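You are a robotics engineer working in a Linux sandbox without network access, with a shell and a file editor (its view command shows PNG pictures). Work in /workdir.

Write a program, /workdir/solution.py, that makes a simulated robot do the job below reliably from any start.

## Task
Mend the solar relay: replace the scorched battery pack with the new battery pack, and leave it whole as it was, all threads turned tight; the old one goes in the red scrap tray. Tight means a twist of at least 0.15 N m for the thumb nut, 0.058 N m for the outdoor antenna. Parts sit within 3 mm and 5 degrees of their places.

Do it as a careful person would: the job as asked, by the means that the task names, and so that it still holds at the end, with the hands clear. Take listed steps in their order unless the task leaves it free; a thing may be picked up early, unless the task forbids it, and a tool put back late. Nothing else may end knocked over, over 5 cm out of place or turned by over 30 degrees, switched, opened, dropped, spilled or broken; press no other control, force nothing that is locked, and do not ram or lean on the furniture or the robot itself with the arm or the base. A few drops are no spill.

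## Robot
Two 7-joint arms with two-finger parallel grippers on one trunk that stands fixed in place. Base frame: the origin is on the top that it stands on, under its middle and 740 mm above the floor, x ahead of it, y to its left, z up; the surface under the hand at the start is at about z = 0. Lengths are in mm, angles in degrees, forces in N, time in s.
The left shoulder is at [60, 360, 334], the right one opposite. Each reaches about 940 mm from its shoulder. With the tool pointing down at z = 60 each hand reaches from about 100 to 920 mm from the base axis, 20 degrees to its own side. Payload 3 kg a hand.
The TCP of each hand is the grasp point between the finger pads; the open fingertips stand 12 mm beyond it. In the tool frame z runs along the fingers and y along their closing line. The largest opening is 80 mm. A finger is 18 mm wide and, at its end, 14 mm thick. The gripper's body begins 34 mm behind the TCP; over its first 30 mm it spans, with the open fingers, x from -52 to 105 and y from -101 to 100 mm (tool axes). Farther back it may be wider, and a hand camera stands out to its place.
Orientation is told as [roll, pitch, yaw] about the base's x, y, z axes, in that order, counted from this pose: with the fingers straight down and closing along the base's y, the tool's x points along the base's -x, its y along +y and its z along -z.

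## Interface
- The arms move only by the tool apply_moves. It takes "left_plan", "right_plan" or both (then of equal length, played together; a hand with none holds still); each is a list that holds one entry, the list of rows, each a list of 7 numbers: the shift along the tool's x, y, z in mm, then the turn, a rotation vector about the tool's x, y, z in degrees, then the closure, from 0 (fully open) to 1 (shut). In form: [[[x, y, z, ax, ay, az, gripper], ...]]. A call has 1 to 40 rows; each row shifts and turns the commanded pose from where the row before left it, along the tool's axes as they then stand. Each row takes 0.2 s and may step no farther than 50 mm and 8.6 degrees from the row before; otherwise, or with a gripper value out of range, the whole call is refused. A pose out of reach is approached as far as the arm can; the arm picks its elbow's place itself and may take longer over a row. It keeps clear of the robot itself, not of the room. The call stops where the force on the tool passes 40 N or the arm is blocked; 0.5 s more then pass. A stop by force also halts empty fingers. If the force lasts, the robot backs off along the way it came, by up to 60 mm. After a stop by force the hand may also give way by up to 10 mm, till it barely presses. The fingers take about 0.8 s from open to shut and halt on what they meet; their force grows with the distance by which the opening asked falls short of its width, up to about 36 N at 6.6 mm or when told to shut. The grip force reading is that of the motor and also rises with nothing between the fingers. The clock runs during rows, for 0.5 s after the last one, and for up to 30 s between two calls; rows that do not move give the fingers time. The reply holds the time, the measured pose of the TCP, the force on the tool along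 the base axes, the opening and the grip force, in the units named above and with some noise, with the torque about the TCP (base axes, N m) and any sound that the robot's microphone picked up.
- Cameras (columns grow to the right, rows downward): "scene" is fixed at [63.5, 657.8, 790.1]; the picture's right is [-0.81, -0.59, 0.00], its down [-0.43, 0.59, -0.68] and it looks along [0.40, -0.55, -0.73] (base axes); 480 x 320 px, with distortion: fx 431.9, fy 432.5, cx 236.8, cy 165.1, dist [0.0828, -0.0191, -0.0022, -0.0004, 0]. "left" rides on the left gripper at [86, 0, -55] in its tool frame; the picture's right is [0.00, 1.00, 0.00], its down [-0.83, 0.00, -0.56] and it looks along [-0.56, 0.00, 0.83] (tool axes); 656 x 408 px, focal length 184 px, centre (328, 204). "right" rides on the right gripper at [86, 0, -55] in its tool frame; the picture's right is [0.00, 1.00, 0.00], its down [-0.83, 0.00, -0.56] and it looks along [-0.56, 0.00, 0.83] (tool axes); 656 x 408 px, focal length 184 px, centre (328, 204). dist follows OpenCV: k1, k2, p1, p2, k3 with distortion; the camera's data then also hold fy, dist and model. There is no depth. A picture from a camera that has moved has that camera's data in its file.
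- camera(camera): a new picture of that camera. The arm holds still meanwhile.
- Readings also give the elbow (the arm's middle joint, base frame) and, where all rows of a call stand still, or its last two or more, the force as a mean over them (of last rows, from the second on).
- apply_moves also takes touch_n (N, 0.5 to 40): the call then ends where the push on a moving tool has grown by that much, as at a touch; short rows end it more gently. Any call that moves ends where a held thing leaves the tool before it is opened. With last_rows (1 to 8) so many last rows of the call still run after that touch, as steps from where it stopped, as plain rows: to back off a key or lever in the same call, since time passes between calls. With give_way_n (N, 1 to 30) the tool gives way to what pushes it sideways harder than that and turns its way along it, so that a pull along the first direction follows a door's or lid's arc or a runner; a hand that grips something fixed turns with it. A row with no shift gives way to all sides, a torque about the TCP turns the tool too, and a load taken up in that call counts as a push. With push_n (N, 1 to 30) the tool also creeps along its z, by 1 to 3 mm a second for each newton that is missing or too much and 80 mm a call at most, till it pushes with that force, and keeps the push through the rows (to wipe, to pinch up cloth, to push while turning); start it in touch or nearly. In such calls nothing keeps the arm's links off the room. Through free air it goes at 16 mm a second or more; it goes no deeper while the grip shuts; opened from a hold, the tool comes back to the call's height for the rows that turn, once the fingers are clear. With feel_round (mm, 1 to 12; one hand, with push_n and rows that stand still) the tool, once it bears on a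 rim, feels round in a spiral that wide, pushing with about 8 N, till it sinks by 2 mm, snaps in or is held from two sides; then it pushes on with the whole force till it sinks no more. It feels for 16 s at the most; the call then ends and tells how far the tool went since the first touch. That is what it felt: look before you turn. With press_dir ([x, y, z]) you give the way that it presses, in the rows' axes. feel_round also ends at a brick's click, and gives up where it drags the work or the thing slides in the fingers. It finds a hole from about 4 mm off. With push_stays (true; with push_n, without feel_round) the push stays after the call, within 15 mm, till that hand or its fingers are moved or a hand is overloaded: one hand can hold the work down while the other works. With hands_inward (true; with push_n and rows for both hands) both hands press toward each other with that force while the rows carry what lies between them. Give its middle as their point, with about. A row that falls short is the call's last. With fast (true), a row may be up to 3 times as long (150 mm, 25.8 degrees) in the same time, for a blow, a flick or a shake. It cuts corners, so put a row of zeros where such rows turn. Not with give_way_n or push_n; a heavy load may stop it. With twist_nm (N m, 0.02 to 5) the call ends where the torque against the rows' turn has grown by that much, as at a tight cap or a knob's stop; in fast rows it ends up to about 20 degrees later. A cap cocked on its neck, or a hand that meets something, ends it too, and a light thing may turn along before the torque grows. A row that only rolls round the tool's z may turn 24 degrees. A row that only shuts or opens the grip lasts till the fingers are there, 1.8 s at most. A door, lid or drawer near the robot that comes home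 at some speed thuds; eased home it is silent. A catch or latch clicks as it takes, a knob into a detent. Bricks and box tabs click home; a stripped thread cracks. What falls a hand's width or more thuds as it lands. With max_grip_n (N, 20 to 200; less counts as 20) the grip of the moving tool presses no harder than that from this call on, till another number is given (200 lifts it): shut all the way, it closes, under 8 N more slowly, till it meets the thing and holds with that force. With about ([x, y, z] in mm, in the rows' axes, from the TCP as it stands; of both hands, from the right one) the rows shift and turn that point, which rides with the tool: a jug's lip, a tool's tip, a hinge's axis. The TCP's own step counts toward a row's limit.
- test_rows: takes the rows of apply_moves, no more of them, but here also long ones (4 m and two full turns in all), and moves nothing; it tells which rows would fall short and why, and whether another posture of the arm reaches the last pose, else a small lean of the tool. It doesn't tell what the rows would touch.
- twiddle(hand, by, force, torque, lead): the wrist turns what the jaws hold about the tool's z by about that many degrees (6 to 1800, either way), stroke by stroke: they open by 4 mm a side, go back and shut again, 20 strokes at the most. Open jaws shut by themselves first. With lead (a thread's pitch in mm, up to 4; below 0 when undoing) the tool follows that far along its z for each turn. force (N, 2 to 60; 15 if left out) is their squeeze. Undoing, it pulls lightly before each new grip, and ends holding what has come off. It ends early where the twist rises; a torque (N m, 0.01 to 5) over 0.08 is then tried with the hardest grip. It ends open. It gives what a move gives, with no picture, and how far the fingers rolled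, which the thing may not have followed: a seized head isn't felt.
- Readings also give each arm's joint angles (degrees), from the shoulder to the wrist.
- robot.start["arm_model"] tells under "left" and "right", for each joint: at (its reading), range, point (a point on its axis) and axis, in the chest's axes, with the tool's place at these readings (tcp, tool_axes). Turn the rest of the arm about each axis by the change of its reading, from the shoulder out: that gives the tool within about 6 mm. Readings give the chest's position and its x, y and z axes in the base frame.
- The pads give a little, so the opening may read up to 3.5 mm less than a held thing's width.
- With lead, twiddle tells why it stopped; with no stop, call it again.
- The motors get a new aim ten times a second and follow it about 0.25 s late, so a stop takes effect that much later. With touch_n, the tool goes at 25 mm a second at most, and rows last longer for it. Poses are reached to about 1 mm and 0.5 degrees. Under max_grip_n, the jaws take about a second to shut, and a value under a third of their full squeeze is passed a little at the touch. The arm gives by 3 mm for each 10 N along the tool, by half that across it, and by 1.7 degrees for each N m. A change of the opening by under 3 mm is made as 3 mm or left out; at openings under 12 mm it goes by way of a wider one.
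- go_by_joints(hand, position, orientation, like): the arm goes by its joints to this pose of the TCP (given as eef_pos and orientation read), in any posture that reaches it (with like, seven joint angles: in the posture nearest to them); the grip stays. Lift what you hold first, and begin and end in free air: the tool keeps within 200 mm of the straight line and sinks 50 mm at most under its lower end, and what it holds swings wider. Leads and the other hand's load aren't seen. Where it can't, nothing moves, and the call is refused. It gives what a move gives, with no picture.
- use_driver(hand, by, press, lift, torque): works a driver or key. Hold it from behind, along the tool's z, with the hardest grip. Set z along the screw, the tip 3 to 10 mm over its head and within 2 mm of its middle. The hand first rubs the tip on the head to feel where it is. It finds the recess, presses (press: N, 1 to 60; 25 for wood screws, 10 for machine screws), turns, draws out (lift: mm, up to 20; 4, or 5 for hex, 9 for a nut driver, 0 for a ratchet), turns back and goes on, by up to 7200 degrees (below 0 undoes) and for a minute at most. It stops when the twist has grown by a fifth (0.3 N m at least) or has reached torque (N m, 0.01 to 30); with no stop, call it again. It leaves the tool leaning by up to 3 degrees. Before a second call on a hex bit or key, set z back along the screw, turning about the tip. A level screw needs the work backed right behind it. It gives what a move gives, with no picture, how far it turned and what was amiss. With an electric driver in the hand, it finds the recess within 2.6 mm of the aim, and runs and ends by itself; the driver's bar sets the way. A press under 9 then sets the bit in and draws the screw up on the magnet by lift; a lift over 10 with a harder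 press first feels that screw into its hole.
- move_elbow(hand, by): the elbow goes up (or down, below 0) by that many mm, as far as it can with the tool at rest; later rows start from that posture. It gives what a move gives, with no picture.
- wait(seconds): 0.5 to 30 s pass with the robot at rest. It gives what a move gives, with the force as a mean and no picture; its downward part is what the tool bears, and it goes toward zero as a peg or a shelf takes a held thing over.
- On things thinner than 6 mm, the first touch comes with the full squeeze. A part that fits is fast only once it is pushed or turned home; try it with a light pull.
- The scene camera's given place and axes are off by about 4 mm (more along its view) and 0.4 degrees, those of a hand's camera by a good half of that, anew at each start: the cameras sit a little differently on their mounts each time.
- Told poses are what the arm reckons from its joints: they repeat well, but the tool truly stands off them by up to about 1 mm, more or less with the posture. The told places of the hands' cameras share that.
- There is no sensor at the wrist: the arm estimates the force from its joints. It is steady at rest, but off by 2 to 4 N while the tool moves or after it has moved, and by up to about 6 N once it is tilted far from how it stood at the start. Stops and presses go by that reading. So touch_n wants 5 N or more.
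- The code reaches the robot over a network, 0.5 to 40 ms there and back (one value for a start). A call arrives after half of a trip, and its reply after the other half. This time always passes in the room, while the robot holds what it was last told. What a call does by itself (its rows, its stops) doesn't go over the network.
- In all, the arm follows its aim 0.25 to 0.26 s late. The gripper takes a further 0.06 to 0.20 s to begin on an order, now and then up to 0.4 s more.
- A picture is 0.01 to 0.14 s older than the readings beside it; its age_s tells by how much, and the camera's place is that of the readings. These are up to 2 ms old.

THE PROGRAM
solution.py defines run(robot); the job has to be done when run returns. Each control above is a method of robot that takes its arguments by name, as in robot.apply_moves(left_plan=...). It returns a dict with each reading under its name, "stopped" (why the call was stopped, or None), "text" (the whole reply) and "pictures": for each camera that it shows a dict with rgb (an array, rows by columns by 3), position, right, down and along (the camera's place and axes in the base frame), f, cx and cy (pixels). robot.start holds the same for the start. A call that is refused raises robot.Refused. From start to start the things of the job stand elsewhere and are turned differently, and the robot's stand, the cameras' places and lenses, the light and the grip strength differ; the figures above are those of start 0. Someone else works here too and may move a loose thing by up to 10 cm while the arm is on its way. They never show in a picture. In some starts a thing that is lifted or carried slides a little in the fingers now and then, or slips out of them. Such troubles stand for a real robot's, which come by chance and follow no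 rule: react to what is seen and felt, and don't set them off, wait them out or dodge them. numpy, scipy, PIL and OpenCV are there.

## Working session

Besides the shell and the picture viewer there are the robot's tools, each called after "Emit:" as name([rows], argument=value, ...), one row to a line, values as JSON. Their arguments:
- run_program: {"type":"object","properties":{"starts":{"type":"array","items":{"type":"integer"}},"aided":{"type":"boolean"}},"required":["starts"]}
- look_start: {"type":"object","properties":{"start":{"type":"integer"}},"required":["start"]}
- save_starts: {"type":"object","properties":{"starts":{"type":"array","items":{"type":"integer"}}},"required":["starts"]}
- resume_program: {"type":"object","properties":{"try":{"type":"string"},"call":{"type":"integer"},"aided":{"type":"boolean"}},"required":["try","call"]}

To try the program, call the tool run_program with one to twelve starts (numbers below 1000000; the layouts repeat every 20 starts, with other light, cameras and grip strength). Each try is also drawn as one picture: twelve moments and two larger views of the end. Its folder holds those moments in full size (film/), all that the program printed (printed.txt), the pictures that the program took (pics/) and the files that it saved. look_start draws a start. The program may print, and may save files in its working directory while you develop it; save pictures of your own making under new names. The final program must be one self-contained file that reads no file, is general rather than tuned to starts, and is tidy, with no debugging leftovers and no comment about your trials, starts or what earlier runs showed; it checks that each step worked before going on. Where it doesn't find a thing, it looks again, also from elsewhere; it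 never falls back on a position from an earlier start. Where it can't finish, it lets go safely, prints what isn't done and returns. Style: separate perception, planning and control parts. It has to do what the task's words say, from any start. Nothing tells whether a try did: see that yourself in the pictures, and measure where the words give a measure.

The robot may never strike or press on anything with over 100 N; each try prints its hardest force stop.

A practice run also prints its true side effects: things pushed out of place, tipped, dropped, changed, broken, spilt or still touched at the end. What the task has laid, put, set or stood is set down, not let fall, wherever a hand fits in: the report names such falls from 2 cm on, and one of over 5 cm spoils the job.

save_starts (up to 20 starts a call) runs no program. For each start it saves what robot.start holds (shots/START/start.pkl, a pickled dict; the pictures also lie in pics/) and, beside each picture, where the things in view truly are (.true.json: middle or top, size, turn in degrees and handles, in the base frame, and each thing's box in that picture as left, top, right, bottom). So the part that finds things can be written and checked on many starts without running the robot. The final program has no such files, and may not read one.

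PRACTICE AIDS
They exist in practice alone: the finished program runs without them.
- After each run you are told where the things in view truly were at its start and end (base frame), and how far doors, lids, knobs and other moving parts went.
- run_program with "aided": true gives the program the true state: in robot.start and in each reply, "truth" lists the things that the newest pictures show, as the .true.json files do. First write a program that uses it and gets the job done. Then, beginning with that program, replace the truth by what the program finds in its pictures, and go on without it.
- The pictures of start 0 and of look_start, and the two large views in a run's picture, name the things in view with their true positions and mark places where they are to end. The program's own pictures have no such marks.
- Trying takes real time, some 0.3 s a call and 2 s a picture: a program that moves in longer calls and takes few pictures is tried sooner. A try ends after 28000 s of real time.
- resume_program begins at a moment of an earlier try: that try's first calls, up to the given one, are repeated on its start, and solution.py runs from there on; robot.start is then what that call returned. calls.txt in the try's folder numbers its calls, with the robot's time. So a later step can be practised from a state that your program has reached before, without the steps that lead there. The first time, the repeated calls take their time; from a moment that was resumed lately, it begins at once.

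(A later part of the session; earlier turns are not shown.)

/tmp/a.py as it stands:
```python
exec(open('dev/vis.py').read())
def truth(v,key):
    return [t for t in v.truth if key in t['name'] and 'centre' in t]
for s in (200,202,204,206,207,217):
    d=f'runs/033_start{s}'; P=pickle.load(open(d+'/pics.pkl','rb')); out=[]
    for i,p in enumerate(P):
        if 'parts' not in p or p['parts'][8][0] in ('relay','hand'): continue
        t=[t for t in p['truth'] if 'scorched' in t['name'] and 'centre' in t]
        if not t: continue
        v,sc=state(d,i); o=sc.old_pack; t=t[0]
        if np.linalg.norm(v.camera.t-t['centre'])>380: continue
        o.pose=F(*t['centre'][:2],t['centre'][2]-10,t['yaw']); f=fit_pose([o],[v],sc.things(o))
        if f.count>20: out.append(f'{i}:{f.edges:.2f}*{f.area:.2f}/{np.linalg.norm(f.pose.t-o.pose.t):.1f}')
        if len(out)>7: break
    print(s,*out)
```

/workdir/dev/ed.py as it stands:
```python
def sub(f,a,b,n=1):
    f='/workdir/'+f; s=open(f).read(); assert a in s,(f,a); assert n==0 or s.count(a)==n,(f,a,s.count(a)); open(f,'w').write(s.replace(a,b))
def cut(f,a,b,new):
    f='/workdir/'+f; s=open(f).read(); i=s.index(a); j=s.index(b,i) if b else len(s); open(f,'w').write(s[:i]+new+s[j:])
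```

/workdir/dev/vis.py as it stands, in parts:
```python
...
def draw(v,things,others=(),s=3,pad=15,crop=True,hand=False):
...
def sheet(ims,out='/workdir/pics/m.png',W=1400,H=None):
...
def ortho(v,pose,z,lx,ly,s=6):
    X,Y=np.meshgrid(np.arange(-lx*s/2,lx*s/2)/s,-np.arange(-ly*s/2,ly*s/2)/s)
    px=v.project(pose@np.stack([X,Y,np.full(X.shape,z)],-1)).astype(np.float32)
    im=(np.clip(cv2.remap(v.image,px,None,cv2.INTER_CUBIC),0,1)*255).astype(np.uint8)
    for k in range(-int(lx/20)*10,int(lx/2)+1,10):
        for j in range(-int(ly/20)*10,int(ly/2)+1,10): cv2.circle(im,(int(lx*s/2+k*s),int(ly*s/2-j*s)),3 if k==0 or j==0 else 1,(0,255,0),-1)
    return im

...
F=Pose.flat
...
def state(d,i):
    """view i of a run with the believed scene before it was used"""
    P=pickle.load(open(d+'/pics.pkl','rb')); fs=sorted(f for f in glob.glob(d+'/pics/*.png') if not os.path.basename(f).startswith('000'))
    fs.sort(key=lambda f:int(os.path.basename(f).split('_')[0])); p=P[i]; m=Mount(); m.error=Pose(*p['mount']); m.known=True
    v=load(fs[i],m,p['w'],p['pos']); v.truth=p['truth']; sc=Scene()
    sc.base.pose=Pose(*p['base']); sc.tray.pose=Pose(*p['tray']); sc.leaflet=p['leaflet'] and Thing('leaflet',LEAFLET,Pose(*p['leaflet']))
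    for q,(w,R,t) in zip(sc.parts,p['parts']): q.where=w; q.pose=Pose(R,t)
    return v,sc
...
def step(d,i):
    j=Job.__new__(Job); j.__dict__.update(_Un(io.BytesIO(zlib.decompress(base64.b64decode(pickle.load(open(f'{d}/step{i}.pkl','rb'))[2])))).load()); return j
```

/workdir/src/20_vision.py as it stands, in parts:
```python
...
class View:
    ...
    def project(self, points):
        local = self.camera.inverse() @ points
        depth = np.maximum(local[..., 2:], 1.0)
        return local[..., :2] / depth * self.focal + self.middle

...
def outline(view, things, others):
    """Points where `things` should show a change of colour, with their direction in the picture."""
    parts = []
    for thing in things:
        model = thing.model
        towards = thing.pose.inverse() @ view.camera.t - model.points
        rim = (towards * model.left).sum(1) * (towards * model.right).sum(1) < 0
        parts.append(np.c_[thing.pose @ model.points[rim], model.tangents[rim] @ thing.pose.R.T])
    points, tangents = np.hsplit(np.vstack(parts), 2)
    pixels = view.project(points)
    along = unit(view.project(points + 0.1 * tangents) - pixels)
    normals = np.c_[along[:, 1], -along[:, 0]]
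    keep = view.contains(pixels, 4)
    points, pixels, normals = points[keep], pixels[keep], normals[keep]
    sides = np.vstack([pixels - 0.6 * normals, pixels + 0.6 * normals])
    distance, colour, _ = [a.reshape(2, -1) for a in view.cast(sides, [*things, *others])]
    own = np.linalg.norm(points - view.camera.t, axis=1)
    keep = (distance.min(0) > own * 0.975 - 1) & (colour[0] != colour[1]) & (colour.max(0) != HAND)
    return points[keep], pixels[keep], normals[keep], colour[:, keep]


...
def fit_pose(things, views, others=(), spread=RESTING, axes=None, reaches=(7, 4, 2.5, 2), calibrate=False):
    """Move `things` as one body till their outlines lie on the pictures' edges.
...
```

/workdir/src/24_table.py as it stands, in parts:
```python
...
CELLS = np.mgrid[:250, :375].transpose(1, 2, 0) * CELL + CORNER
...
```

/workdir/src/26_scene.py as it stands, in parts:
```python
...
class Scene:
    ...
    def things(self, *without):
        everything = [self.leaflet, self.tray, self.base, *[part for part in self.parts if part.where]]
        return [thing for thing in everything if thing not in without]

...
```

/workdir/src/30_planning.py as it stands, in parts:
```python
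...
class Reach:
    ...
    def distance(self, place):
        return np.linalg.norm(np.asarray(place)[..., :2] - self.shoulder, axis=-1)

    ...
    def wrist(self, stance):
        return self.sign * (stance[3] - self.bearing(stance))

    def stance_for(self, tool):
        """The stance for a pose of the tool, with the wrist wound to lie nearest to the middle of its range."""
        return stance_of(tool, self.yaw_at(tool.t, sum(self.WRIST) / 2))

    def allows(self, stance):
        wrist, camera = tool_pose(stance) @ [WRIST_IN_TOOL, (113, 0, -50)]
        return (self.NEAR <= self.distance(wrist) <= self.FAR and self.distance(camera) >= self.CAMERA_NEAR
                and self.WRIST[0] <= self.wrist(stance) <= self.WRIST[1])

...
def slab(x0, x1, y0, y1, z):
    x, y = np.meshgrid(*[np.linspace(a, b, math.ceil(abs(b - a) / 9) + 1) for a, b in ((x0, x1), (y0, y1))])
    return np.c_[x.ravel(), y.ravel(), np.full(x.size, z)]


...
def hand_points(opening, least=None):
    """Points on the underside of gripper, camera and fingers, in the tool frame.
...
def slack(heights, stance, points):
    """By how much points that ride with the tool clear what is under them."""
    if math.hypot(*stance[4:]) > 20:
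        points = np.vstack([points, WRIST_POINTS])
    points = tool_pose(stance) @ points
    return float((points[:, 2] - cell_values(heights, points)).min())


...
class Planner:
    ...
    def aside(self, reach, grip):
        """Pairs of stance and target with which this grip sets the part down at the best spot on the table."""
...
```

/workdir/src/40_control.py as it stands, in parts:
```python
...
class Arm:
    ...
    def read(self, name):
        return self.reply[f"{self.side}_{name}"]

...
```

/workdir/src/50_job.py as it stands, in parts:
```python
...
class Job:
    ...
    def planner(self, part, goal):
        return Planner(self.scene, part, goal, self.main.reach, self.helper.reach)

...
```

```bash
cd /workdir && cat > /tmp/e.py <<'EOF'
exec(open('dev/ed.py').read())
sub('src/20_vision.py','''    keep = (distance.min(0) > own * 0.975 - 1) & (colour[0] != colour[1]) & (colour.max(0) != HAND)
''','''    alike = (colour[0] == colour[1]) | np.isin(colour, (BROWN, SOOT)).all(0)
    keep = (distance.min(0) > own * 0.975 - 1) & ~alike & (colour.max(0) != HAND)
''')
EOF
python3 /tmp/e.py; python3 /tmp/a.py; awk '/===== 9/,0' runs/033_start207/log.txt | cut -c1-330 | grep -v 'test left' | sed -n '10,60p'; grep 'test left' runs/033_start207/log.txt | cut -c1-250 | awk 'NR%4==1'
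```

```text
200 49:0.59*0.91/1.3 50:0.73*0.86/1.0 51:0.88*0.80/0.3 52:0.83*0.76/0.4 56:0.73*0.91/1.4 57:0.71*0.84/0.9 58:0.77*0.76/0.8 63:0.60*0.95/1.7
202 49:0.83*0.86/0.4 50:0.88*0.83/0.7 51:0.85*0.75/0.2 52:0.85*0.79/0.9 53:0.85*0.87/0.7 54:0.89*0.59/1.6 55:0.74*0.75/1.1 59:0.85*0.75/0.6
204 49:0.72*0.86/1.2 50:0.86*0.83/1.7 51:0.94*0.77/0.6 52:0.95*0.68/1.2 53:0.64*0.69/1.2 54:0.84*0.80/0.6 55:0.73*0.83/1.9 77:0.52*0.71/0.8
206 49:0.70*0.88/1.5 50:0.84*0.80/1.1 51:0.96*0.80/0.6 52:0.93*0.79/0.3 53:0.79*0.77/0.5 54:0.79*0.83/1.1 55:0.69*0.85/1.6 68:0.74*0.69/1.7
207 49:0.31*0.80/0.7 50:0.24*0.84/8.2 51:0.29*0.84/0.3 52:0.33*0.83/2.7 53:0.60*0.92/0.3 54:0.87*0.96/2.0 56:0.34*0.86/7.0 57:0.11*0.82/6.4
217 49:0.62*0.88/2.7 50:0.75*0.92/2.2 51:0.71*0.81/1.1 52:0.66*0.84/1.7 59:0.69*0.85/1.8 60:0.64*0.82/1.3 61:0.81*0.91/1.8 65:0.67*0.85/2.1
#268 pic 47
   follow relay q 0.75 e 0.81 n 248 moved [-0.3, -0.1, 0.0] 0.1 tilt 0.0 ERR [0.3, 0.5, 0.0] 0.0 tilt 0
#269 ap l 412.5 263.7 -133.4 33.7 | -0.2 0.0 -111.0 F -0.6 0.77 -0.62 T 0.08 w 37.7 J 145 -74
#270 ap l 415.4 264.1 -133.8 112.2 | -0.2 0.0 -111.0 F -0.5 0.6 -1.8 T -0.01 w 37.7 J 134 -67 heard: pop
  plan put tray [233.3, -357.1, 34.9, -163.6, -0.0, -14.0] 14.0
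   way refused
#275 test 
#276 ap l 417.7 242.9 -84.4 200.4 | 0.0 0.1 -112.6 F -0.6 -0.3 -2.3 T -0.03 w 37.7 J 112 -45
   via neutral
   way refused
RETRY old pack
  plan put tray [223.9, -396.0, 34.9, -163.6, -0.0, -14.0] 14.0
   way refused
#285 test 
#286 ap l 419.1 242.9 -84.5 200.4 | 0.0 0.1 -112.6 F -0.6 -0.26 -2.24 T -0.03 w 37.7 J 112 -45
   via neutral
   way refused
RETRY old pack
TROUBLE there is no place for the old pack
== make room old pack
  plan put table [380.0, 68.0, 23.4, -40.0, -0.0, 0.0] 0.0
#291 test 
#292 ap l 422.7 379.8 68.3 48.2 | 0.0 -0.1 -40.3 F -0.9 -0.9 -2.2 T 0.03 w 37.7 J 131 -40
#293 pic 48
  weak held old pack 0.21 0.32
   held old pack q 0.21 e 0.32 n 59 moved [0.3, -0.3, -3.7] -0.1 tilt 3.0 ERR [-0.2, 0.4, -0.9] -0.4 tilt 0
   in hand [-0.0, 0.0, 23.4] [-0.0, 0.0, 0.0]
#294 ap l 423.7 379.7 68.1 48.2 | 0.0 -0.1 -40.3 F -0.9 -0.9 -2.1 T 0.03 w 37.7 J 131 -40
#295 ap l 426.0 379.8 68.0 25.8 | 0.0 -0.1 -39.8 F -0.4 0.3 1.0 T 0.16 w 37.7 J 136 -42 touch=5 stopped in row 9 (left hand): TOUCH
   touch True 2.4
#296 ap l 426.9 379.8 68.0 25.7 | 0.0 -0.1 -39.8 F -0.11 0.07 0.19 T 0.18 w 45.5 J 136 -42
#297 ap l 428.3 380.0 68.2 70.6 | -0.1 -0.1 -39.8 F -0.9 -0.1 -2.7 T 0.04 w 45.5 J 125 -35
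#298 pic 49
  weak old pack 0.17
   follow old pack q 0.17 e 0.24 n 83 moved [-0.4, -0.0, 0.0] 1.3 tilt 0.0 ERR [-0.4, 1.0, 0.0] 1.3 tilt 0
#299 mo l 430.1 380.0 68.1 70.4 | 0.0 -0.1 -39.8 F -1.3 -0.3 -1.8 T 0.13 w 45.5 J 155 -13 by=200 left hand out of reach, approached as far as the arm can: row 1
#300 test 
#301 ap l 433.1 380.0 68.5 210.3 | -0.2 0.0 32.7 F -1.6 0.8 -0.8 T 0.09 w 45.5 J 135 84
#302 pic 50
#303 test 
#304 ap l 436.9 379.6 68.1 210.3 | -0.1 0.0 -87.4 F -0.9 0.3 -1.0 T 0.07 w 45.5 J 114 -26
#305 pic 51
#306 test 
#307 ap l 440.8 379.8 67.9 210.4 | -0.1 0.0 152.6 F -1.5 1.0 -0.3 T -0.07 w 45.5 J 101 -129
#308 pic 52
   follow thumb nut q 0.54 e 0.75 n 102 moved [-0.3, -0.1, 0.0] 15.1 tilt 0.0 ERR [-0.5, -0.3, 0.0] - tilt 0
   follow board q 0.82 e 0.97 n 365 moved [-0.3, -0.6, -0.0] 0.2 tilt 0.0 ERR [-0.4, 0.3, -0.0] 0.0 tilt 0
   follow sleeve q 0.83 e 0.93 n 116 moved [-0.8, -0.3, 0.0] 35.8 tilt 0.0 ERR [0.1, -0.2, 0.0] - tilt 0
   follow sleeve q 0.79 e 0.93 n 104 moved [-0.4, -0.5, -0.0] 26.2 tilt 0.0 ERR [-0.8, -0.2, -0.0] - tilt 0
   follow new pack q 0.73 e 0.91 n 380 moved [-0.5, 0.6, -0.0] 0.3 tilt 0.0 ERR [-0.1, -0.2, -0.0] -0.2 tilt 0
  locate old pack 0.41 [459.3, 291.2, -0.0] 0.0 free 0.45 5.73
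#271 test left hand would fall short: row 7, 8, 9 (row 7: the arm would meet the other arm; short by 33.0 mm and 8.0 degrees; another posture of the arm reaches the last pose)
#277 test left hand would fall short: row 7, 8, 9, 10 (row 7: the arm would meet the other arm; short by 12.0 mm and 1.0 degrees; another posture of the arm reaches the last pose)
#281 test left hand would fall short: row 7, 8, 9, 10, 11 (row 7: the arm would meet the other arm; short by 17.0 mm and 2.0 degrees; no clear posture reaches the last pose from here; it does with the tool turned by [-14.0, -4.0, 4.0] degrees about t
#287 test left hand would fall short: row 7, 8, 9, 10, 11 (row 7: the arm would meet the other arm; short by 17.0 mm and 2.0 degrees; no clear posture reaches the last pose from here; it does with the tool turned by [-14.0, -4.0, 4.0] degrees about t
```

```bash
cd /workdir && grep -E '^#[0-9]+ (ap|mo|tw) ' runs/033_start207/log.txt | awk '{for(i=1;i<=NF;i++) if($i=="J"){j=$(i+1)}; if ((j-p)^2>30^2 || /force on the tool passed|blocked|stopped/ && !/TOUCH/) print substr($0,1,220); p=j}' | awk 'NR>14' | head -40; cat > /tmp/a.py <<'EOF'
exec(open('dev/vis.py').read())
ims=[]
for i in (48,49,50,51,52,56):
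    v,sc=state(f'runs/033_start207',i); p=sc.old_pack
    if i>48: p.pose=F(380,67,0,-40)
    im=draw(v,[p],sc.things(p),s=4,pad=15); ims.append(im)
sheet(ims,H=260)
EOF
python3 /tmp/a.py
```

```text
#81 ap l 132.6 246.1 -175.0 82.6 | -0.1 0.1 102.0 F -0.5 0.1 -0.4 T 0.03 w 32.2 J 164 -197
#83 ap l 136.7 246.4 -174.7 84.6 | 0.0 -0.1 26.3 F -1.3 1.5 2.3 T 0.05 w 24.4 J 125 63
#85 ap l 141.3 246.6 -174.8 83.7 | -0.2 0.2 101.8 F -1.4 0.4 -0.7 T 0.08 w 32.6 J 164 -197
#87 ap l 145.6 246.2 -175.5 84.8 | -0.2 -0.2 26.5 F -0.7 -0.3 0.5 T 0.03 w 24.1 J 124 62
#89 ap l 149.7 246.7 -175.4 84.3 | -0.1 0.0 101.8 F -1.1 -0.3 0.3 T 0.09 w 32.2 J 162 -198
#91 ap l 154.2 246.9 -175.4 85.7 | 0.1 -0.2 26.3 F -2.7 0.8 0.2 T 0.07 w 24.4 J 124 62
#93 ap l 158.8 246.7 -175.5 85.3 | -0.1 0.1 101.9 F -0.1 0.0 -0.2 T 0.07 w 32.2 J 164 -196
#95 ap l 162.9 245.9 -174.9 86.1 | 0.0 -0.2 26.5 F -0.6 0.2 -0.2 T -0.05 w 24.4 J 124 63
#97 ap l 167.0 246.4 -175.3 86.0 | -0.2 0.0 101.8 F -1.2 1.3 -1.6 T -0.04 w 32.2 J 162 -198
#99 ap l 171.3 246.5 -175.3 87.2 | -0.1 -0.1 26.3 F -0.8 -0.5 -1.7 T 0.01 w 24.1 J 123 62
#101 ap l 175.9 246.9 -175.0 87.2 | -0.2 0.0 101.7 F -1.3 -0.1 -0.8 T -0.1 w 32.2 J 164 -197
#103 ap l 180.3 246.3 -175.2 88.2 | -0.1 0.1 26.3 F -0.8 -0.5 -0.3 T 0.07 w 24.4 J 124 62
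#105 ap l 184.4 246.2 -174.8 87.5 | 0.0 0.2 102.0 F -1.7 0.0 -1.3 T 0.02 w 32.6 J 162 -198
#131 ap l 216.3 278.8 -93.7 82.0 | 0.0 0.0 108.3 F -1.3 0.8 -1.0 T 0.0 w 31.8 J 159 -200
#133 ap l 220.5 278.2 -93.3 83.5 | -0.1 -0.1 32.8 F -4.5 1.6 2.2 T 0.15 w 24.4 J 116 55
#135 ap l 225.4 278.9 -93.1 83.4 | -0.1 0.0 108.3 F -1.4 -0.3 -0.4 T 0.0 w 31.4 J 159 -200
#137 ap l 229.6 278.6 -92.5 84.4 | -0.1 -0.2 32.8 F -3.2 3.6 3.4 T 0.13 w 24.1 J 115 55
#139 ap l 234.1 278.9 -93.2 83.3 | 0.0 0.0 108.5 F -1.6 0.3 0.2 T 0.01 w 31.8 J 158 -200
#141 ap l 238.2 278.6 -93.6 84.4 | -0.1 0.1 33.1 F -1.4 1.8 1.0 T 0.05 w 24.4 J 115 55
#143 ap l 242.9 279.7 -93.2 84.1 | 0.1 0.0 108.4 F -1.2 -0.2 0.3 T 0.05 w 31.4 J 158 -200
#145 ap l 246.9 279.0 -93.0 85.5 | -0.1 -0.2 32.7 F -1.8 0.5 -0.6 T -0.12 w 24.1 J 115 55
#147 ap l 251.0 278.8 -93.5 84.6 | -0.3 0.0 108.3 F -1.2 0.2 0.0 T 0.07 w 31.8 J 158 -200
#149 ap l 256.1 279.1 -93.7 85.9 | 0.0 -0.2 32.9 F -0.9 -0.3 -1.0 T 0.08 w 24.4 J 115 56
#151 ap l 260.9 278.9 -93.7 85.9 | -0.1 0.0 108.4 F 0.0 0.0 -0.3 T -0.11 w 32.6 J 156 -201
#153 ap l 265.1 278.7 -93.1 87.2 | -0.1 -0.2 32.9 F -0.6 0.7 -0.6 T -0.08 w 24.1 J 114 56
#155 ap l 269.8 279.2 -93.2 87.3 | 0.1 0.0 108.5 F -0.4 -0.6 -0.2 T 0.01 w 31.8 J 157 -200
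#157 ap l 274.1 279.2 -93.3 88.1 | 0.1 0.2 33.1 F -0.6 0.8 -0.3 T -0.16 w 24.4 J 114 55
#159 ap l 278.8 279.4 -93.0 88.1 | 0.0 0.2 108.5 F -1.5 0.8 -0.3 T 0.0 w 32.6 J 157 -200
#193 ap l 322.7 444.3 356.0 116.2 | -0.2 -0.1 -30.1 F -1.2 0.4 -1.4 T -0.12 w 21.8 J 85 -38
#196 ap l 328.2 263.7 -133.9 108.1 | 0.1 0.2 -110.7 F -1.5 0.2 0.2 T 0.11 w 41.8 J 138 -64
#311 ap l 465.9 459.3 291.3 99.7 | 0.1 0.0 -174.7 F -1.5 -0.1 0.8 T 0.0 w 45.5 J 64 -141
#314 ap l 470.6 458.7 291.4 99.9 | 0.0 0.0 -54.8 F -1.3 -0.7 -0.2 T 0.07 w 45.5 J 122 -64
#348 ap l 594.6 560.0 250.5 259.5 | 0.0 -0.1 -177.2 F -1.9 -1.0 -0.8 T -0.03 w 45.5 J 100 -160
#358 ap l 628.3 502.1 -179.3 209.5 | 0.1 -0.1 24.5 F -1.2 0.1 0.3 T -0.11 w 45.5 J 128 55
#368 ap l 659.0 592.1 -2.9 289.1 | -0.3 1.6 -173.5 F -1.4 -0.2 -0.8 T -0.08 w 45.5 J 126 -154 stops so far: 1, the hardest at 40 N stopped in row 8 (left hand): the force on the tool passed its limit at 40 N (the reading
```

View /workdir/pics/m.png

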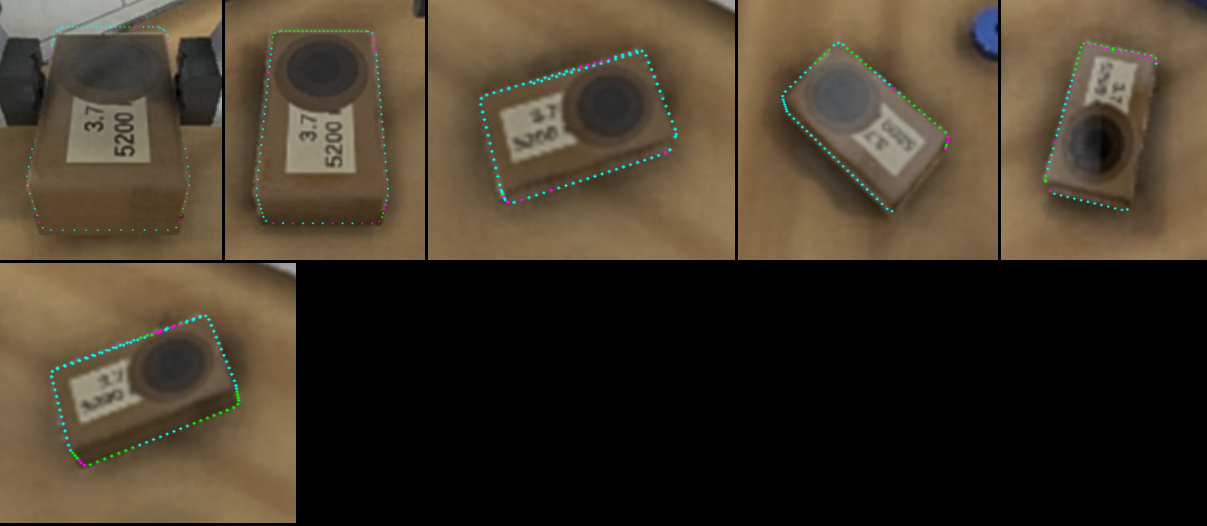

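```bash
cd /workdir && for s in 207 209; do grep -E '^#[0-9]+ (ap|mo|tw) ' runs/033_start$s/log.txt | awk '{for(i=1;i<=NF;i++) if($i=="J"){j=$(i+1)}; if (j>70 && !d){print a; print b; print substr($0,1,200); d=1}; a=b; b=substr($0,1,200)}'; done; tail -12 runs/033_start207/log.txt | cut -c1-200;  cat > /tmp/a.py <<'EOF'
exec(open('dev/vis.py').read())
ims=[]
for s,ii,pose in ((207,(49,50,51,52,53,54,56),F(380,67,0,-40)),(201,(50,),None),(208,(49,),None)):
  for i in ii:
    v,sc=state(f'runs/033_start{s}',i); p=sc.old_pack
    if pose: p.pose=pose
    p.pose=fit_pose([p],[v],sc.things(p)).pose if not pose else pose
    ims.append(ortho(v,p.pose,20,80,50,5)[:, :])
    hsv=cv2.cvtColor(v.image,cv2.COLOR_RGB2HSV)
    def at(pts):
        q=np.clip(np.rint(v.project(p.pose@pts)).astype(int),0,v.size-1); h=hsv[q[:,1],q[:,0]]*(1,100,100); return np.percentile(h,[15,50,85],axis=0).T.round().astype(int).tolist()
    print(s,i,'brown',at(np.vstack([slab(-30,30,y,y+.1,20) for y in (-16,-15,15,16)])),'wood',at(np.vstack([slab(-40,40,y,y+.1,20) for y in (-23,-26,23,26)])))
sheet(ims[:3]+ims[-2:],W=1300)
EOF
python3 /tmp/a.py
```

```text
#16 ap l 39.8 261.1 -135.3 300.1 | 0.1 -0.1 22.0 F -0.5 0.9 -0.7 T 0.03 w 79.9 J 50 90
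#19 ap l 43.0 261.4 -135.6 205.4 | 0.1 0.0 -67.9 F -1.3 1.0 -1.2 T 0.05 w 79.9 J 63 15
#22 ap l 46.3 261.3 -135.6 299.7 | 0.0 0.2 -158.0 F -1.7 -0.4 -0.4 T -0.1 w 79.9 J 93 -68
#12 mo l 30.0 279.2 670.1 379.9 | -0.1 0.1 50.1 F 0.7 -1.0 -0.9 T 0.15 w 80.0 J -6 -2 by=200 left hand out of reach, approached as far as the arm can: row 1
#14 ap l 37.5 207.2 -122.8 299.8 | 0.0 0.1 16.9 F -0.2 -0.3 -1.0 T 0.12 w 80.0 J 67 78
#17 ap l 40.7 207.9 -123.2 205.2 | 0.0 -0.2 -72.9 F 0.8 0.8 0.3 T -0.01 w 80.0 J 80 21
#360 mo l 629.7 502.4 -180.4 209.9 | 0.1 -0.1 24.4 F -1.2 -0.4 -0.1 T -0.1 w 45.5 J 150 64 by=200 left hand out of reach, approached as far as the arm can: row 1
#361 test 
#362 ap l 633.5 502.3 -179.7 258.7 | -0.1 -0.1 -95.8 F -0.6 0.4 -0.3 T -0.09 w 45.5 J 140 -59
#363 pic 69
#364 test 
#365 ap l 637.3 502.4 -179.7 248.0 | -0.2 0.0 144.2 F -0.6 -0.2 -0.8 T -0.02 w 45.5 J 142 -178
#366 pic 70
   follow antenna q 0.83 e 0.99 n 203 moved [-0.0, -0.3, -0.0] -6.6 tilt 0.0 ERR [0.1, 0.1, -0.0] - tilt 0
  locate old pack 0.06 [287.1, -401.6, 0.0] 0.0 free 0.07 17.88
   locate old pack q 0.27 e 0.35 n 93 moved [-178.4, -698.6, -12.3] -1.5 tilt 43.0 ERR [-105.9, -473.3, -15.0] -77.6 tilt 0
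#367 test 
#368 ap l 659.0 592.1 -2.9 289.1 | -0.3 1.6 -173.5 F -1.4 -0.2 -0.8 T -0.08 w 45.5 J 126 -154 stops so far: 1, the hardest at 40 N stopped in row 8 (left hand): the force on the tool passed its limit 
207 49 brown [[30, 31, 32], [36, 40, 43], [37, 39, 41]] wood [[32, 34, 35], [40, 42, 44], [33, 44, 50]]
207 50 brown [[31, 32, 33], [37, 40, 46], [37, 39, 40]] wood [[33, 34, 35], [39, 42, 44], [32, 37, 44]]
207 51 brown [[28, 29, 30], [21, 24, 33], [41, 46, 49]] wood [[32, 33, 34], [41, 43, 46], [23, 41, 49]]
207 52 brown [[28, 30, 32], [22, 26, 47], [36, 43, 48]] wood [[31, 33, 34], [36, 40, 41], [30, 38, 48]]
207 53 brown [[29, 31, 33], [28, 31, 37], [44, 49, 52]] wood [[31, 33, 35], [30, 40, 51], [25, 36, 66]]
207 54 brown [[30, 32, 33], [34, 38, 41], [39, 42, 51]] wood [[31, 33, 35], [40, 46, 54], [23, 34, 59]]
207 56 brown [[30, 31, 33], [35, 40, 44], [38, 40, 41]] wood [[32, 34, 35], [42, 45, 49], [27, 43, 47]]
201 50 brown [[29, 32, 33], [41, 42, 46], [35, 39, 41]] wood [[1, 2, 5], [50, 58, 63], [25, 32, 38]]
208 49 brown [[27, 30, 33], [27, 35, 44], [36, 41, 45]] wood [[1, 3, 358], [49, 55, 62], [31, 34, 35]]
```

View /workdir/pics/m.png

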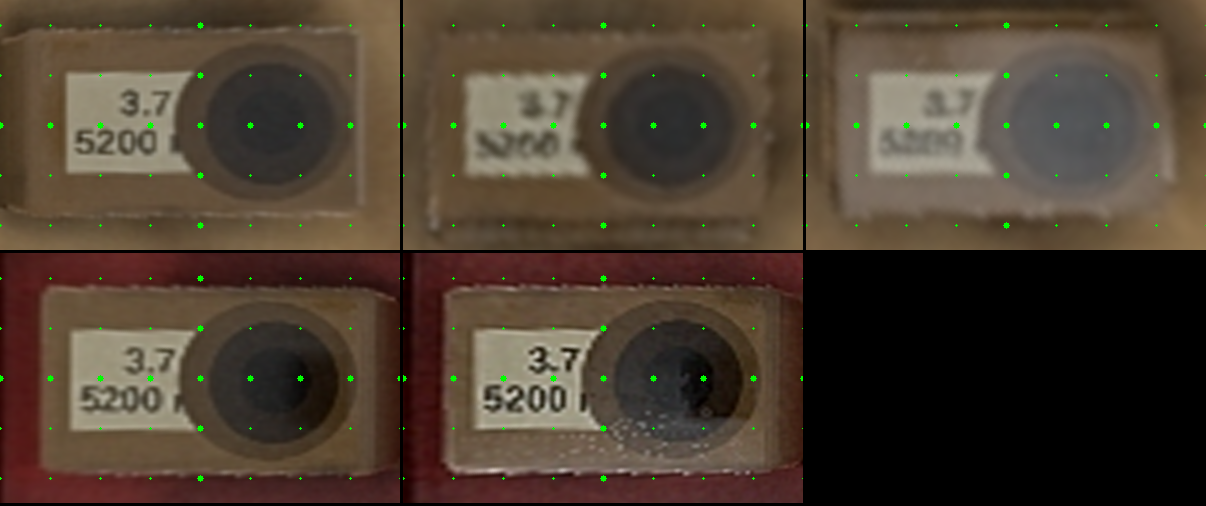

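```bash
cd /workdir && tail -1 runs/033_start207/log.txt | cut -c150-500; awk '/===== 5/,0' runs/033_start218/log.txt | grep -v '^#' | cut -c1-130 | head -14; echo; awk '/===== 10/,0' runs/033_start205/log.txt | grep -E 'plan|RETRY|LOST|make|touch|settled|snap|pick|SEAT' | cut -c1-130 | head -44; cat > /tmp/a.py <<'EOF'
exec(open('dev/vis.py').read())
for s,k,idx in ((218,5,4),(213,4,3)):
    j=step(f'runs/033_start{s}',k); sc=j.scene; p=sc.parts[idx]; pl=j.planner(p,'table')
    print(s,[(q.name,q.pose.t) for q in sc.parts if q.where=='table'],sc.base.pose.t,sc.base.pose.yaw)
    for g in pl.usual_grips:
        st=j.main.reach.stance_for(p.pose@g.pose); print(st,j.main.reach.wrist(st),j.main.reach.allows(st),slack(pl.round_relay,st,hand_points(g.opening)), len(pl.aside(j.main.reach,g)),len(pl.spots()))
EOF
python3 /tmp/a.py
```

```text
left hand): the force on the tool passed its limit at 40 N (the readings are from after the stop); the commanded pose is now the measured one
===== 5 board table call 182 t 291
== make room antenna
  plan pick table True [347.7, 19.9, 71.0, 105.0, -0.0, 0.0] 0 9.6
   follow antenna q 0.89 e 0.97 n 73 moved [0.3, 0.1, 0.0] -3.5 tilt 0.0 ERR [0.0, -0.0, 0.0] - tilt 0
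   follow antenna q 0.93 e 0.97 n 63 moved [-0.1, -0.4, 0.0] -0.8 tilt 0.0 ERR [-0.0, -0.5, 0.0] - tilt 0
  plan put table [364.0, 36.0, 71.0, 105.0, -0.0, 0.0] 0.0
   held antenna q 0.95 e 1.0 n 38 moved [0.0, 0.2, -0.5] -0.0 tilt 0.1 ERR [-0.3, 0.6, -0.7] - tilt 0
   in hand [-0.1, -0.1, 71.5] [-0.0, -0.2, 0.0]
   touch True -0.68
   follow antenna q 0.87 e 0.94 n 48 moved [-0.2, -0.2, 0.0] -14.3 tilt 0.0 ERR [-0.2, -0.2, 0.0] - tilt 0
  settled table [363.8, 35.8, 0.0] 0.0
== make room antenna
  plan pick table True [363.8, 35.8, 71.0, 105.0, -0.0, 0.0] 0 9.6
   follow antenna q 0.88 e 0.96 n 53 moved [0.3, 0.2, -0.0] 13.5 tilt 0.0 ERR [0.1, -0.0, -0.0] - tilt 0

== make room thumb nut
  plan pick table True [493.3, 181.0, 14.5, 105.0, -0.0, 0.0] 0 24.4
#296 ap r 439.6 493.2 180.9 14.6 | 0.0 0.2 105.3 F -0.9 0.4 0.7 T 0.13 w 32.2 J 29 -35 touch=7
  plan put table [476.0, 164.0, 14.5, 15.0, -0.0, 0.0] 0.0
#303 ap r 447.9 476.4 164.8 14.1 | -0.1 -0.2 15.3 F -0.6 -0.5 1.5 T -0.04 w 23.9 J 14 48 touch=5 stopped in row 11 (right hand): T
   touch True -0.36
  settled table [476.0, 163.7, 0.0] 0.0
  plan pick table False [519.3, 317.6, 23.4, -103.5, -0.0, 0.0] 0 37.4
#327 ap l 483.2 520.8 315.6 24.9 | 0.0 -0.1 -104.2 F 0.9 -0.9 -2.3 T 0.11 w 54.1 J -21 -124 touch=7
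  plan put table [524.0, 228.0, 23.4, -180.0, -0.0, 0.0] 0.0
#334 ap l 492.0 523.9 227.4 25.5 | 0.1 0.6 -179.8 F 3.0 -0.3 -2.5 T 0.1 w 37.5 J -8 -174 touch=5 stopped in row 12 (left hand): TO
   touch True -0.06
  settled table [524.8, 227.1, 0.0] 0.0
  plan pick table True [524.8, 227.1, 23.4, 0.0, -0.0, 0.0] 0 37.4
#346 ap r 516.8 522.5 229.3 25.3 | 0.1 -0.4 0.1 F -0.3 -0.8 -0.3 T 0.09 w 53.8 J 17 61 touch=7
  plan put relay [332.4, 183.7, 33.4, 225.1, -0.0, 0.0] 0.0
#353 ap r 530.6 332.4 185.5 39.8 | -0.2 -0.2 -134.6 F 0.2 -1.4 1.4 T 0.16 w 37.5 J 53 -126 touch=6 stopped in row 20 (right hand):
   touch True 4.64 [-1.1, 0.8, 4.6]
#357 ap r 538.7 332.1 185.1 39.7 | -0.2 -0.2 -134.6 F 0.9 -1.2 -0.8 T 0.17 w 37.5 J 52 -126 touch=6 stopped in row 20 (right hand)
   touch True 4.49 [-1.4, 0.3, 4.5]
#361 ap r 546.9 332.6 186.3 39.9 | -0.2 -0.2 -134.6 F 1.1 -0.7 0.5 T -0.07 w 37.5 J 52 -127 touch=6 stopped in row 20 (right hand)
   touch True 4.69 [-2.0, 0.8, 4.7]
#365 ap r 555.0 331.3 184.6 39.9 | -0.2 -0.2 -134.6 F -0.1 -0.3 2.0 T 0.09 w 37.5 J 51 -127 touch=6 stopped in row 19 (right hand)
   touch True 4.69 [-1.3, 0.9, 4.7]
#369 ap r 563.0 333.7 187.6 40.2 | -0.2 -0.2 -134.6 F 0.3 -0.9 0.6 T 0.05 w 37.5 J 50 -128 touch=6 stopped in row 19 (right hand):
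   touch True 4.96 [-2.0, 0.8, 5.0]
#373 ap r 570.9 329.5 183.5 41.0 | -0.6 0.1 -134.6 F -0.3 -1.0 1.5 T 0.03 w 37.5 J 50 -127 touch=6 stopped in row 19 (right hand):
   touch True 5.76 [-2.0, 1.0, 5.8]
RETRY new pack
  plan put table [525.6, 227.8, 25.2, 180.0, 0.4, -0.1] 0.0
#380 ap r 582.1 524.3 229.6 25.4 | -0.5 0.4 180.0 F 0.3 0.7 0.2 T 0.03 w 37.5 J 4 -126 touch=5 stopped in row 13 (right hand): TOU
   touch True -0.08
  settled table [522.5, 229.7, 0.0] 0.0
  plan pick table True [522.5, 229.7, 23.4, 180.1, -0.0, 0.0] 0 37.4
#388 ap r 589.7 520.8 231.0 23.1 | -0.2 0.1 -180.0 F -0.7 -1.3 0.9 T 0.18 w 53.6 J 4 -126 touch=7
  plan put relay [332.4, 183.7, 33.4, 225.3, -0.0, 0.0] 0.0
#395 ap r 599.4 329.9 182.3 37.8 | -0.3 0.5 -134.5 F 2.0 -2.1 2.7 T 0.13 w 37.5 J 13 -151 touch=6 stopped in row 19 (right hand): 
   touch True 4.39 [-1.2, -0.1, 4.4]
#399 ap r 607.6 330.1 182.4 37.4 | -0.4 0.5 -134.5 F -0.4 -1.2 1.4 T -0.01 w 37.5 J 14 -151 touch=6 stopped in row 20 (right hand)
   touch True 3.98 [-1.1, 0.3, 4.0]
#403 ap r 616.0 330.2 183.7 38.1 | -0.3 0.5 -134.5 F 0.6 -1.1 -0.5 T 0.04 w 37.5 J 14 -151 touch=6 stopped in row 21 (right hand):
   touch True 4.56 [-2.2, 0.2, 4.6]
#407 ap r 624.3 329.3 182.6 38.0 | -0.4 0.5 -134.5 F 0.0 -0.1 -0.5 T 0.11 w 37.5 J 14 -151 touch=6 stopped in row 21 (right hand):
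   touch True 4.54 [-1.1, 1.4, 4.5]
218 [('antenna', array([347.7,  19.9,   0. ])), ('thumb nut', array([251.8, -44.2,   0. ])), ('thumb nut', array([331.7, 292.1,   0. ])), ('cover', array([ 348. , -124.2,    0. ])), ('new pack', array([419.2, 259.6,   0. ]))] [255.1 119.3   0. ] -135.1135443186424
[255.1 119.3  63.3 224.9  -0.    0. ] -157.0306540336478 True 51.29999999999998 0 2400
[255.1 119.3  63.3  44.9  -0.    0. ] 22.969345966352222 True 51.29999999999998 0 2400
213 [('antenna', array([379.4,   3.5,   0. ])), ('thumb nut', array([300.4, -59.8,   0. ])), ('thumb nut', array([395.8, 212.7,   0. ])), ('new pack', array([291.8, 279.1,   0. ]))] [280.7  95.3   0. ] -134.73535132887346
[280.7  95.3  81.  -44.7  -0.    0. ] 108.87173756182605 False 69.0 0 2400
[280.7  95.3  81.  135.3  -0.    0. ] -71.12826243817395 True 69.0 0 2400
```

```bash
cd /workdir && ls runs/033_start207/film && python3 -c "
import cv2,glob,numpy as np
f=sorted(glob.glob('runs/033_start207/film/*.png')); a=cv2.imread('runs/033_start207/film.png'); cv2.imwrite('pics/m.png',a[600:])"
```

```text
00_0s.png
01_31s.png
02_57s.png
03_94s.png
04_120s.png
05_154s.png
06_194s.png
07_247s.png
08_309s.png
09_430s.png
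10_557s.png
11_659s.png
```

View /workdir/pics/m.png

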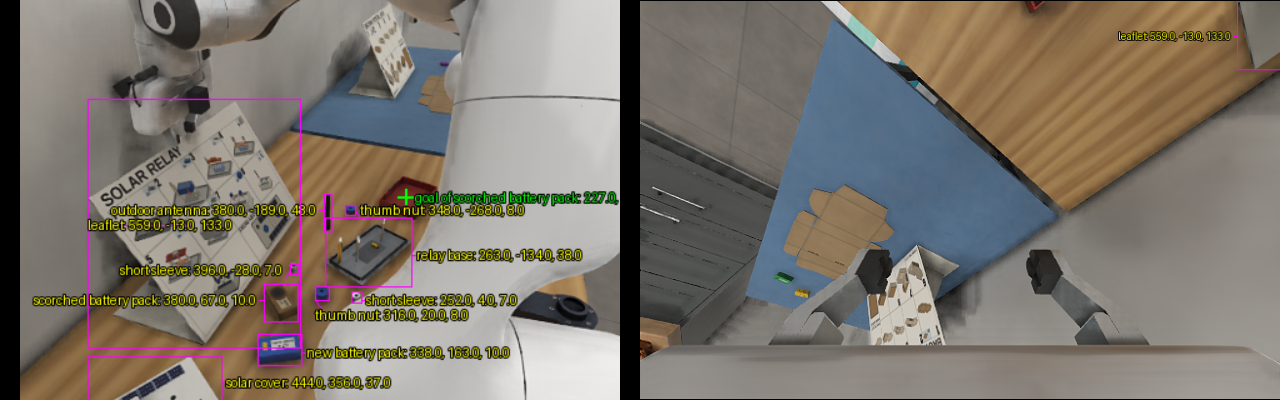

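```bash
cd /workdir && for d in runs/03[13]_*; do echo -n "$d "; awk '/===== 10/,/===== 11/' $d/log.txt | awk '/plan put relay/{f=1} /plan (put table|pick)/{f=0} f&&/^   touch/{printf "%s ",$3}' | cut -c1-150; echo; done; awk '/===== 10/,0' runs/033_start205/log.txt | awk '/plan put relay/{f=1} f' | grep -E 'held|follow relay|in hand' | cut -c1-130 | head -24; cat > /tmp/a.py <<'EOF'
exec(open('dev/vis.py').read())
ims=[]
for d in sorted(glob.glob('runs/033_*')):
    j=step(d,1); w=j.scene.wood
    far=[CELLS[np.flatnonzero(w[:,k]).max(),k,0] for k in range(w.shape[1]) if w[:,k].any()]
    print(d,np.percentile(far,[30,50,70,90,100]),j.scene.leaflet.pose.t, 'y',CELLS[0,np.flatnonzero(w.sum(0)>20)[[0,-1]],1])
    ims.append(np.dstack([w[::-1,::-1]*np.uint8(255)]*3))
sheet(ims,W=1520)
EOF
python3 /tmp/a.py
```

```text
runs/031_start3 1.0 

runs/031_start7 
runs/033_start200 1.19 

runs/033_start201 1.09 

runs/033_start202 
runs/033_start204 0.88 

runs/033_start205 4.64 4.49 4.69 4.69 4.96 5.76 4.39 3.98 4.56 4.54 4.98 5.88 4.21 4.24 3.82 4.52 5.03 5.89 3.54 3.34 3.99 4.11 4.52 5.75 3.13 4.06 3.71 5.13 4.68 5.95 

runs/033_start206 0.98 

runs/033_start207 
runs/033_start208 0.45 

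runs/033_start209 3.81 4.65 3.59 4.78 4.65 5.5 4.29 4.29 4.13 5.71 4.2 5.55 1.93 

runs/033_start213 3.63 3.64 3.78 1.27 

runs/033_start217 
runs/033_start218 
   held new pack q 0.55 e 0.8 n 114 moved [-0.9, -0.9, -1.8] -0.0 tilt 0.7 ERR [0.2, -0.1, 0.0] -0.0 tilt 0
   in hand [-1.3, 0.0, 25.2] [0.1, 0.4, -0.4]
   follow relay q 0.85 e 0.87 n 198 moved [-0.0, 0.1, -0.0] 0.2 tilt 0.0 ERR [-0.6, 0.8, -0.0] 0.3 tilt 0
   held new pack q 0.55 e 0.8 n 114 moved [-0.1, -0.1, -0.0] 0.0 tilt 0.3 ERR [0.1, 0.1, 0.1] 0.3 tilt 0
   in hand [-1.4, 0.0, 25.2] [0.1, 0.5, -0.2]
   follow relay q 0.85 e 0.88 n 195 moved [-0.1, 0.0, -0.0] 0.0 tilt 0.0 ERR [-0.7, 0.8, -0.0] 0.3 tilt 0
   held new pack q 0.55 e 0.8 n 114 moved [0.0, 0.0, -0.0] 0.0 tilt 0.3 ERR [-0.5, -0.1, -0.0] 0.4 tilt 0
   in hand [-1.4, 0.0, 25.2] [0.1, 0.5, -0.3]
   follow relay q 0.84 e 0.88 n 193 moved [0.0, -0.4, -0.0] -0.0 tilt 0.0 ERR [-0.7, 0.5, -0.0] 0.3 tilt 0
   held new pack q 0.53 e 0.77 n 114 moved [-0.1, 0.0, 0.0] -0.0 tilt 0.1 ERR [0.0, 0.1, -0.7] 0.3 tilt 0
   in hand [-1.5, -0.0, 25.2] [0.1, 0.4, -0.2]
   follow relay q 0.84 e 0.87 n 195 moved [0.1, 0.4, -0.0] 0.0 tilt 0.0 ERR [-0.6, 0.8, -0.0] 0.3 tilt 0
   held new pack q 0.54 e 0.78 n 114 moved [0.0, -0.0, -0.0] 0.0 tilt 0.3 ERR [-0.4, -0.1, -0.6] 0.4 tilt 0
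   in hand [-1.5, 0.0, 25.2] [0.1, 0.5, -0.3]
   follow relay q 0.83 e 0.87 n 198 moved [-0.0, -0.1, -0.0] -0.0 tilt 0.0 ERR [-0.6, 0.7, -0.0] 0.3 tilt 0
   held new pack q 0.53 e 0.77 n 114 moved [-0.1, -0.0, 0.0] 0.0 tilt 0.2 ERR [0.3, 0.5, -0.8] 0.4 tilt 0
   in hand [-1.5, -0.0, 25.2] [0.0, 0.4, -0.1]
   follow relay q 0.83 e 0.88 n 194 moved [0.0, -0.0, -0.0] 0.0 tilt 0.0 ERR [-0.6, -0.3, -0.0] 0.3 tilt 0
   held new pack q 0.56 e 0.87 n 116 moved [-0.4, -0.1, -0.2] 0.1 tilt 0.4 ERR [0.2, 0.5, -0.3] 0.6 tilt 1
   in hand [-2.0, 0.1, 25.5] [-0.1, 0.6, 0.3]
   held new pack q 0.57 e 0.79 n 114 moved [1.3, 1.3, -0.0] -0.0 tilt 0.3 ERR [0.3, 0.2, 0.3] -0.5 tilt 0
   in hand [1.8, 0.0, 23.4] [0.1, 0.4, 0.2]
   follow relay q 0.85 e 0.88 n 191 moved [0.0, 0.2, -0.0] 0.0 tilt 0.0 ERR [-0.6, -0.2, -0.0] 0.3 tilt 0
   held new pack q 0.56 e 0.8 n 114 moved [0.0, -0.1, -0.0] 0.0 tilt 0.3 ERR [0.3, 0.1, 0.1] -0.5 tilt 0
runs/033_start200 [536. 720. 796. 800. 896.] [616.2 206.    0. ] y [-508.  748.]
runs/033_start201 [544. 720. 788. 796. 796.] [624.  145.6  -0. ] y [-504.  744.]
runs/033_start202 [504. 760. 796. 800. 800.] [ 568.3 -145.8    0. ] y [-656.  600.]
runs/033_start204 [548. 780. 796. 796. 892.] [620.7 230.9  -0. ] y [-508.  744.]
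runs/033_start205 [548. 774. 796. 800. 800.] [629.9 -71.5   0. ] y [-608.  652.]
runs/033_start206 [516. 784. 796. 796. 892.] [ 599.  -186.6    0. ] y [-700.  544.]
runs/033_start207 [460. 656. 692. 696. 696.] [558.8 -14.    0. ] y [-652.  596.]
runs/033_start208 [520. 720. 796. 800. 896.] [598.7 182.9   0. ] y [-552.  696.]
runs/033_start209 [492. 716. 748. 748. 892.] [588.7  46.4   0. ] y [-664.  600.]
runs/033_start213 [500. 662. 744. 752. 752.] [571.  -26.5   0. ] y [-648.  604.]
runs/033_start217 [520. 736. 744. 744. 864.] [611.7 149.6  -0. ] y [-556.  700.]
runs/033_start218 [484. 636. 740. 744. 744.] [553.7 -23.    0. ] y [-648.  596.]
```

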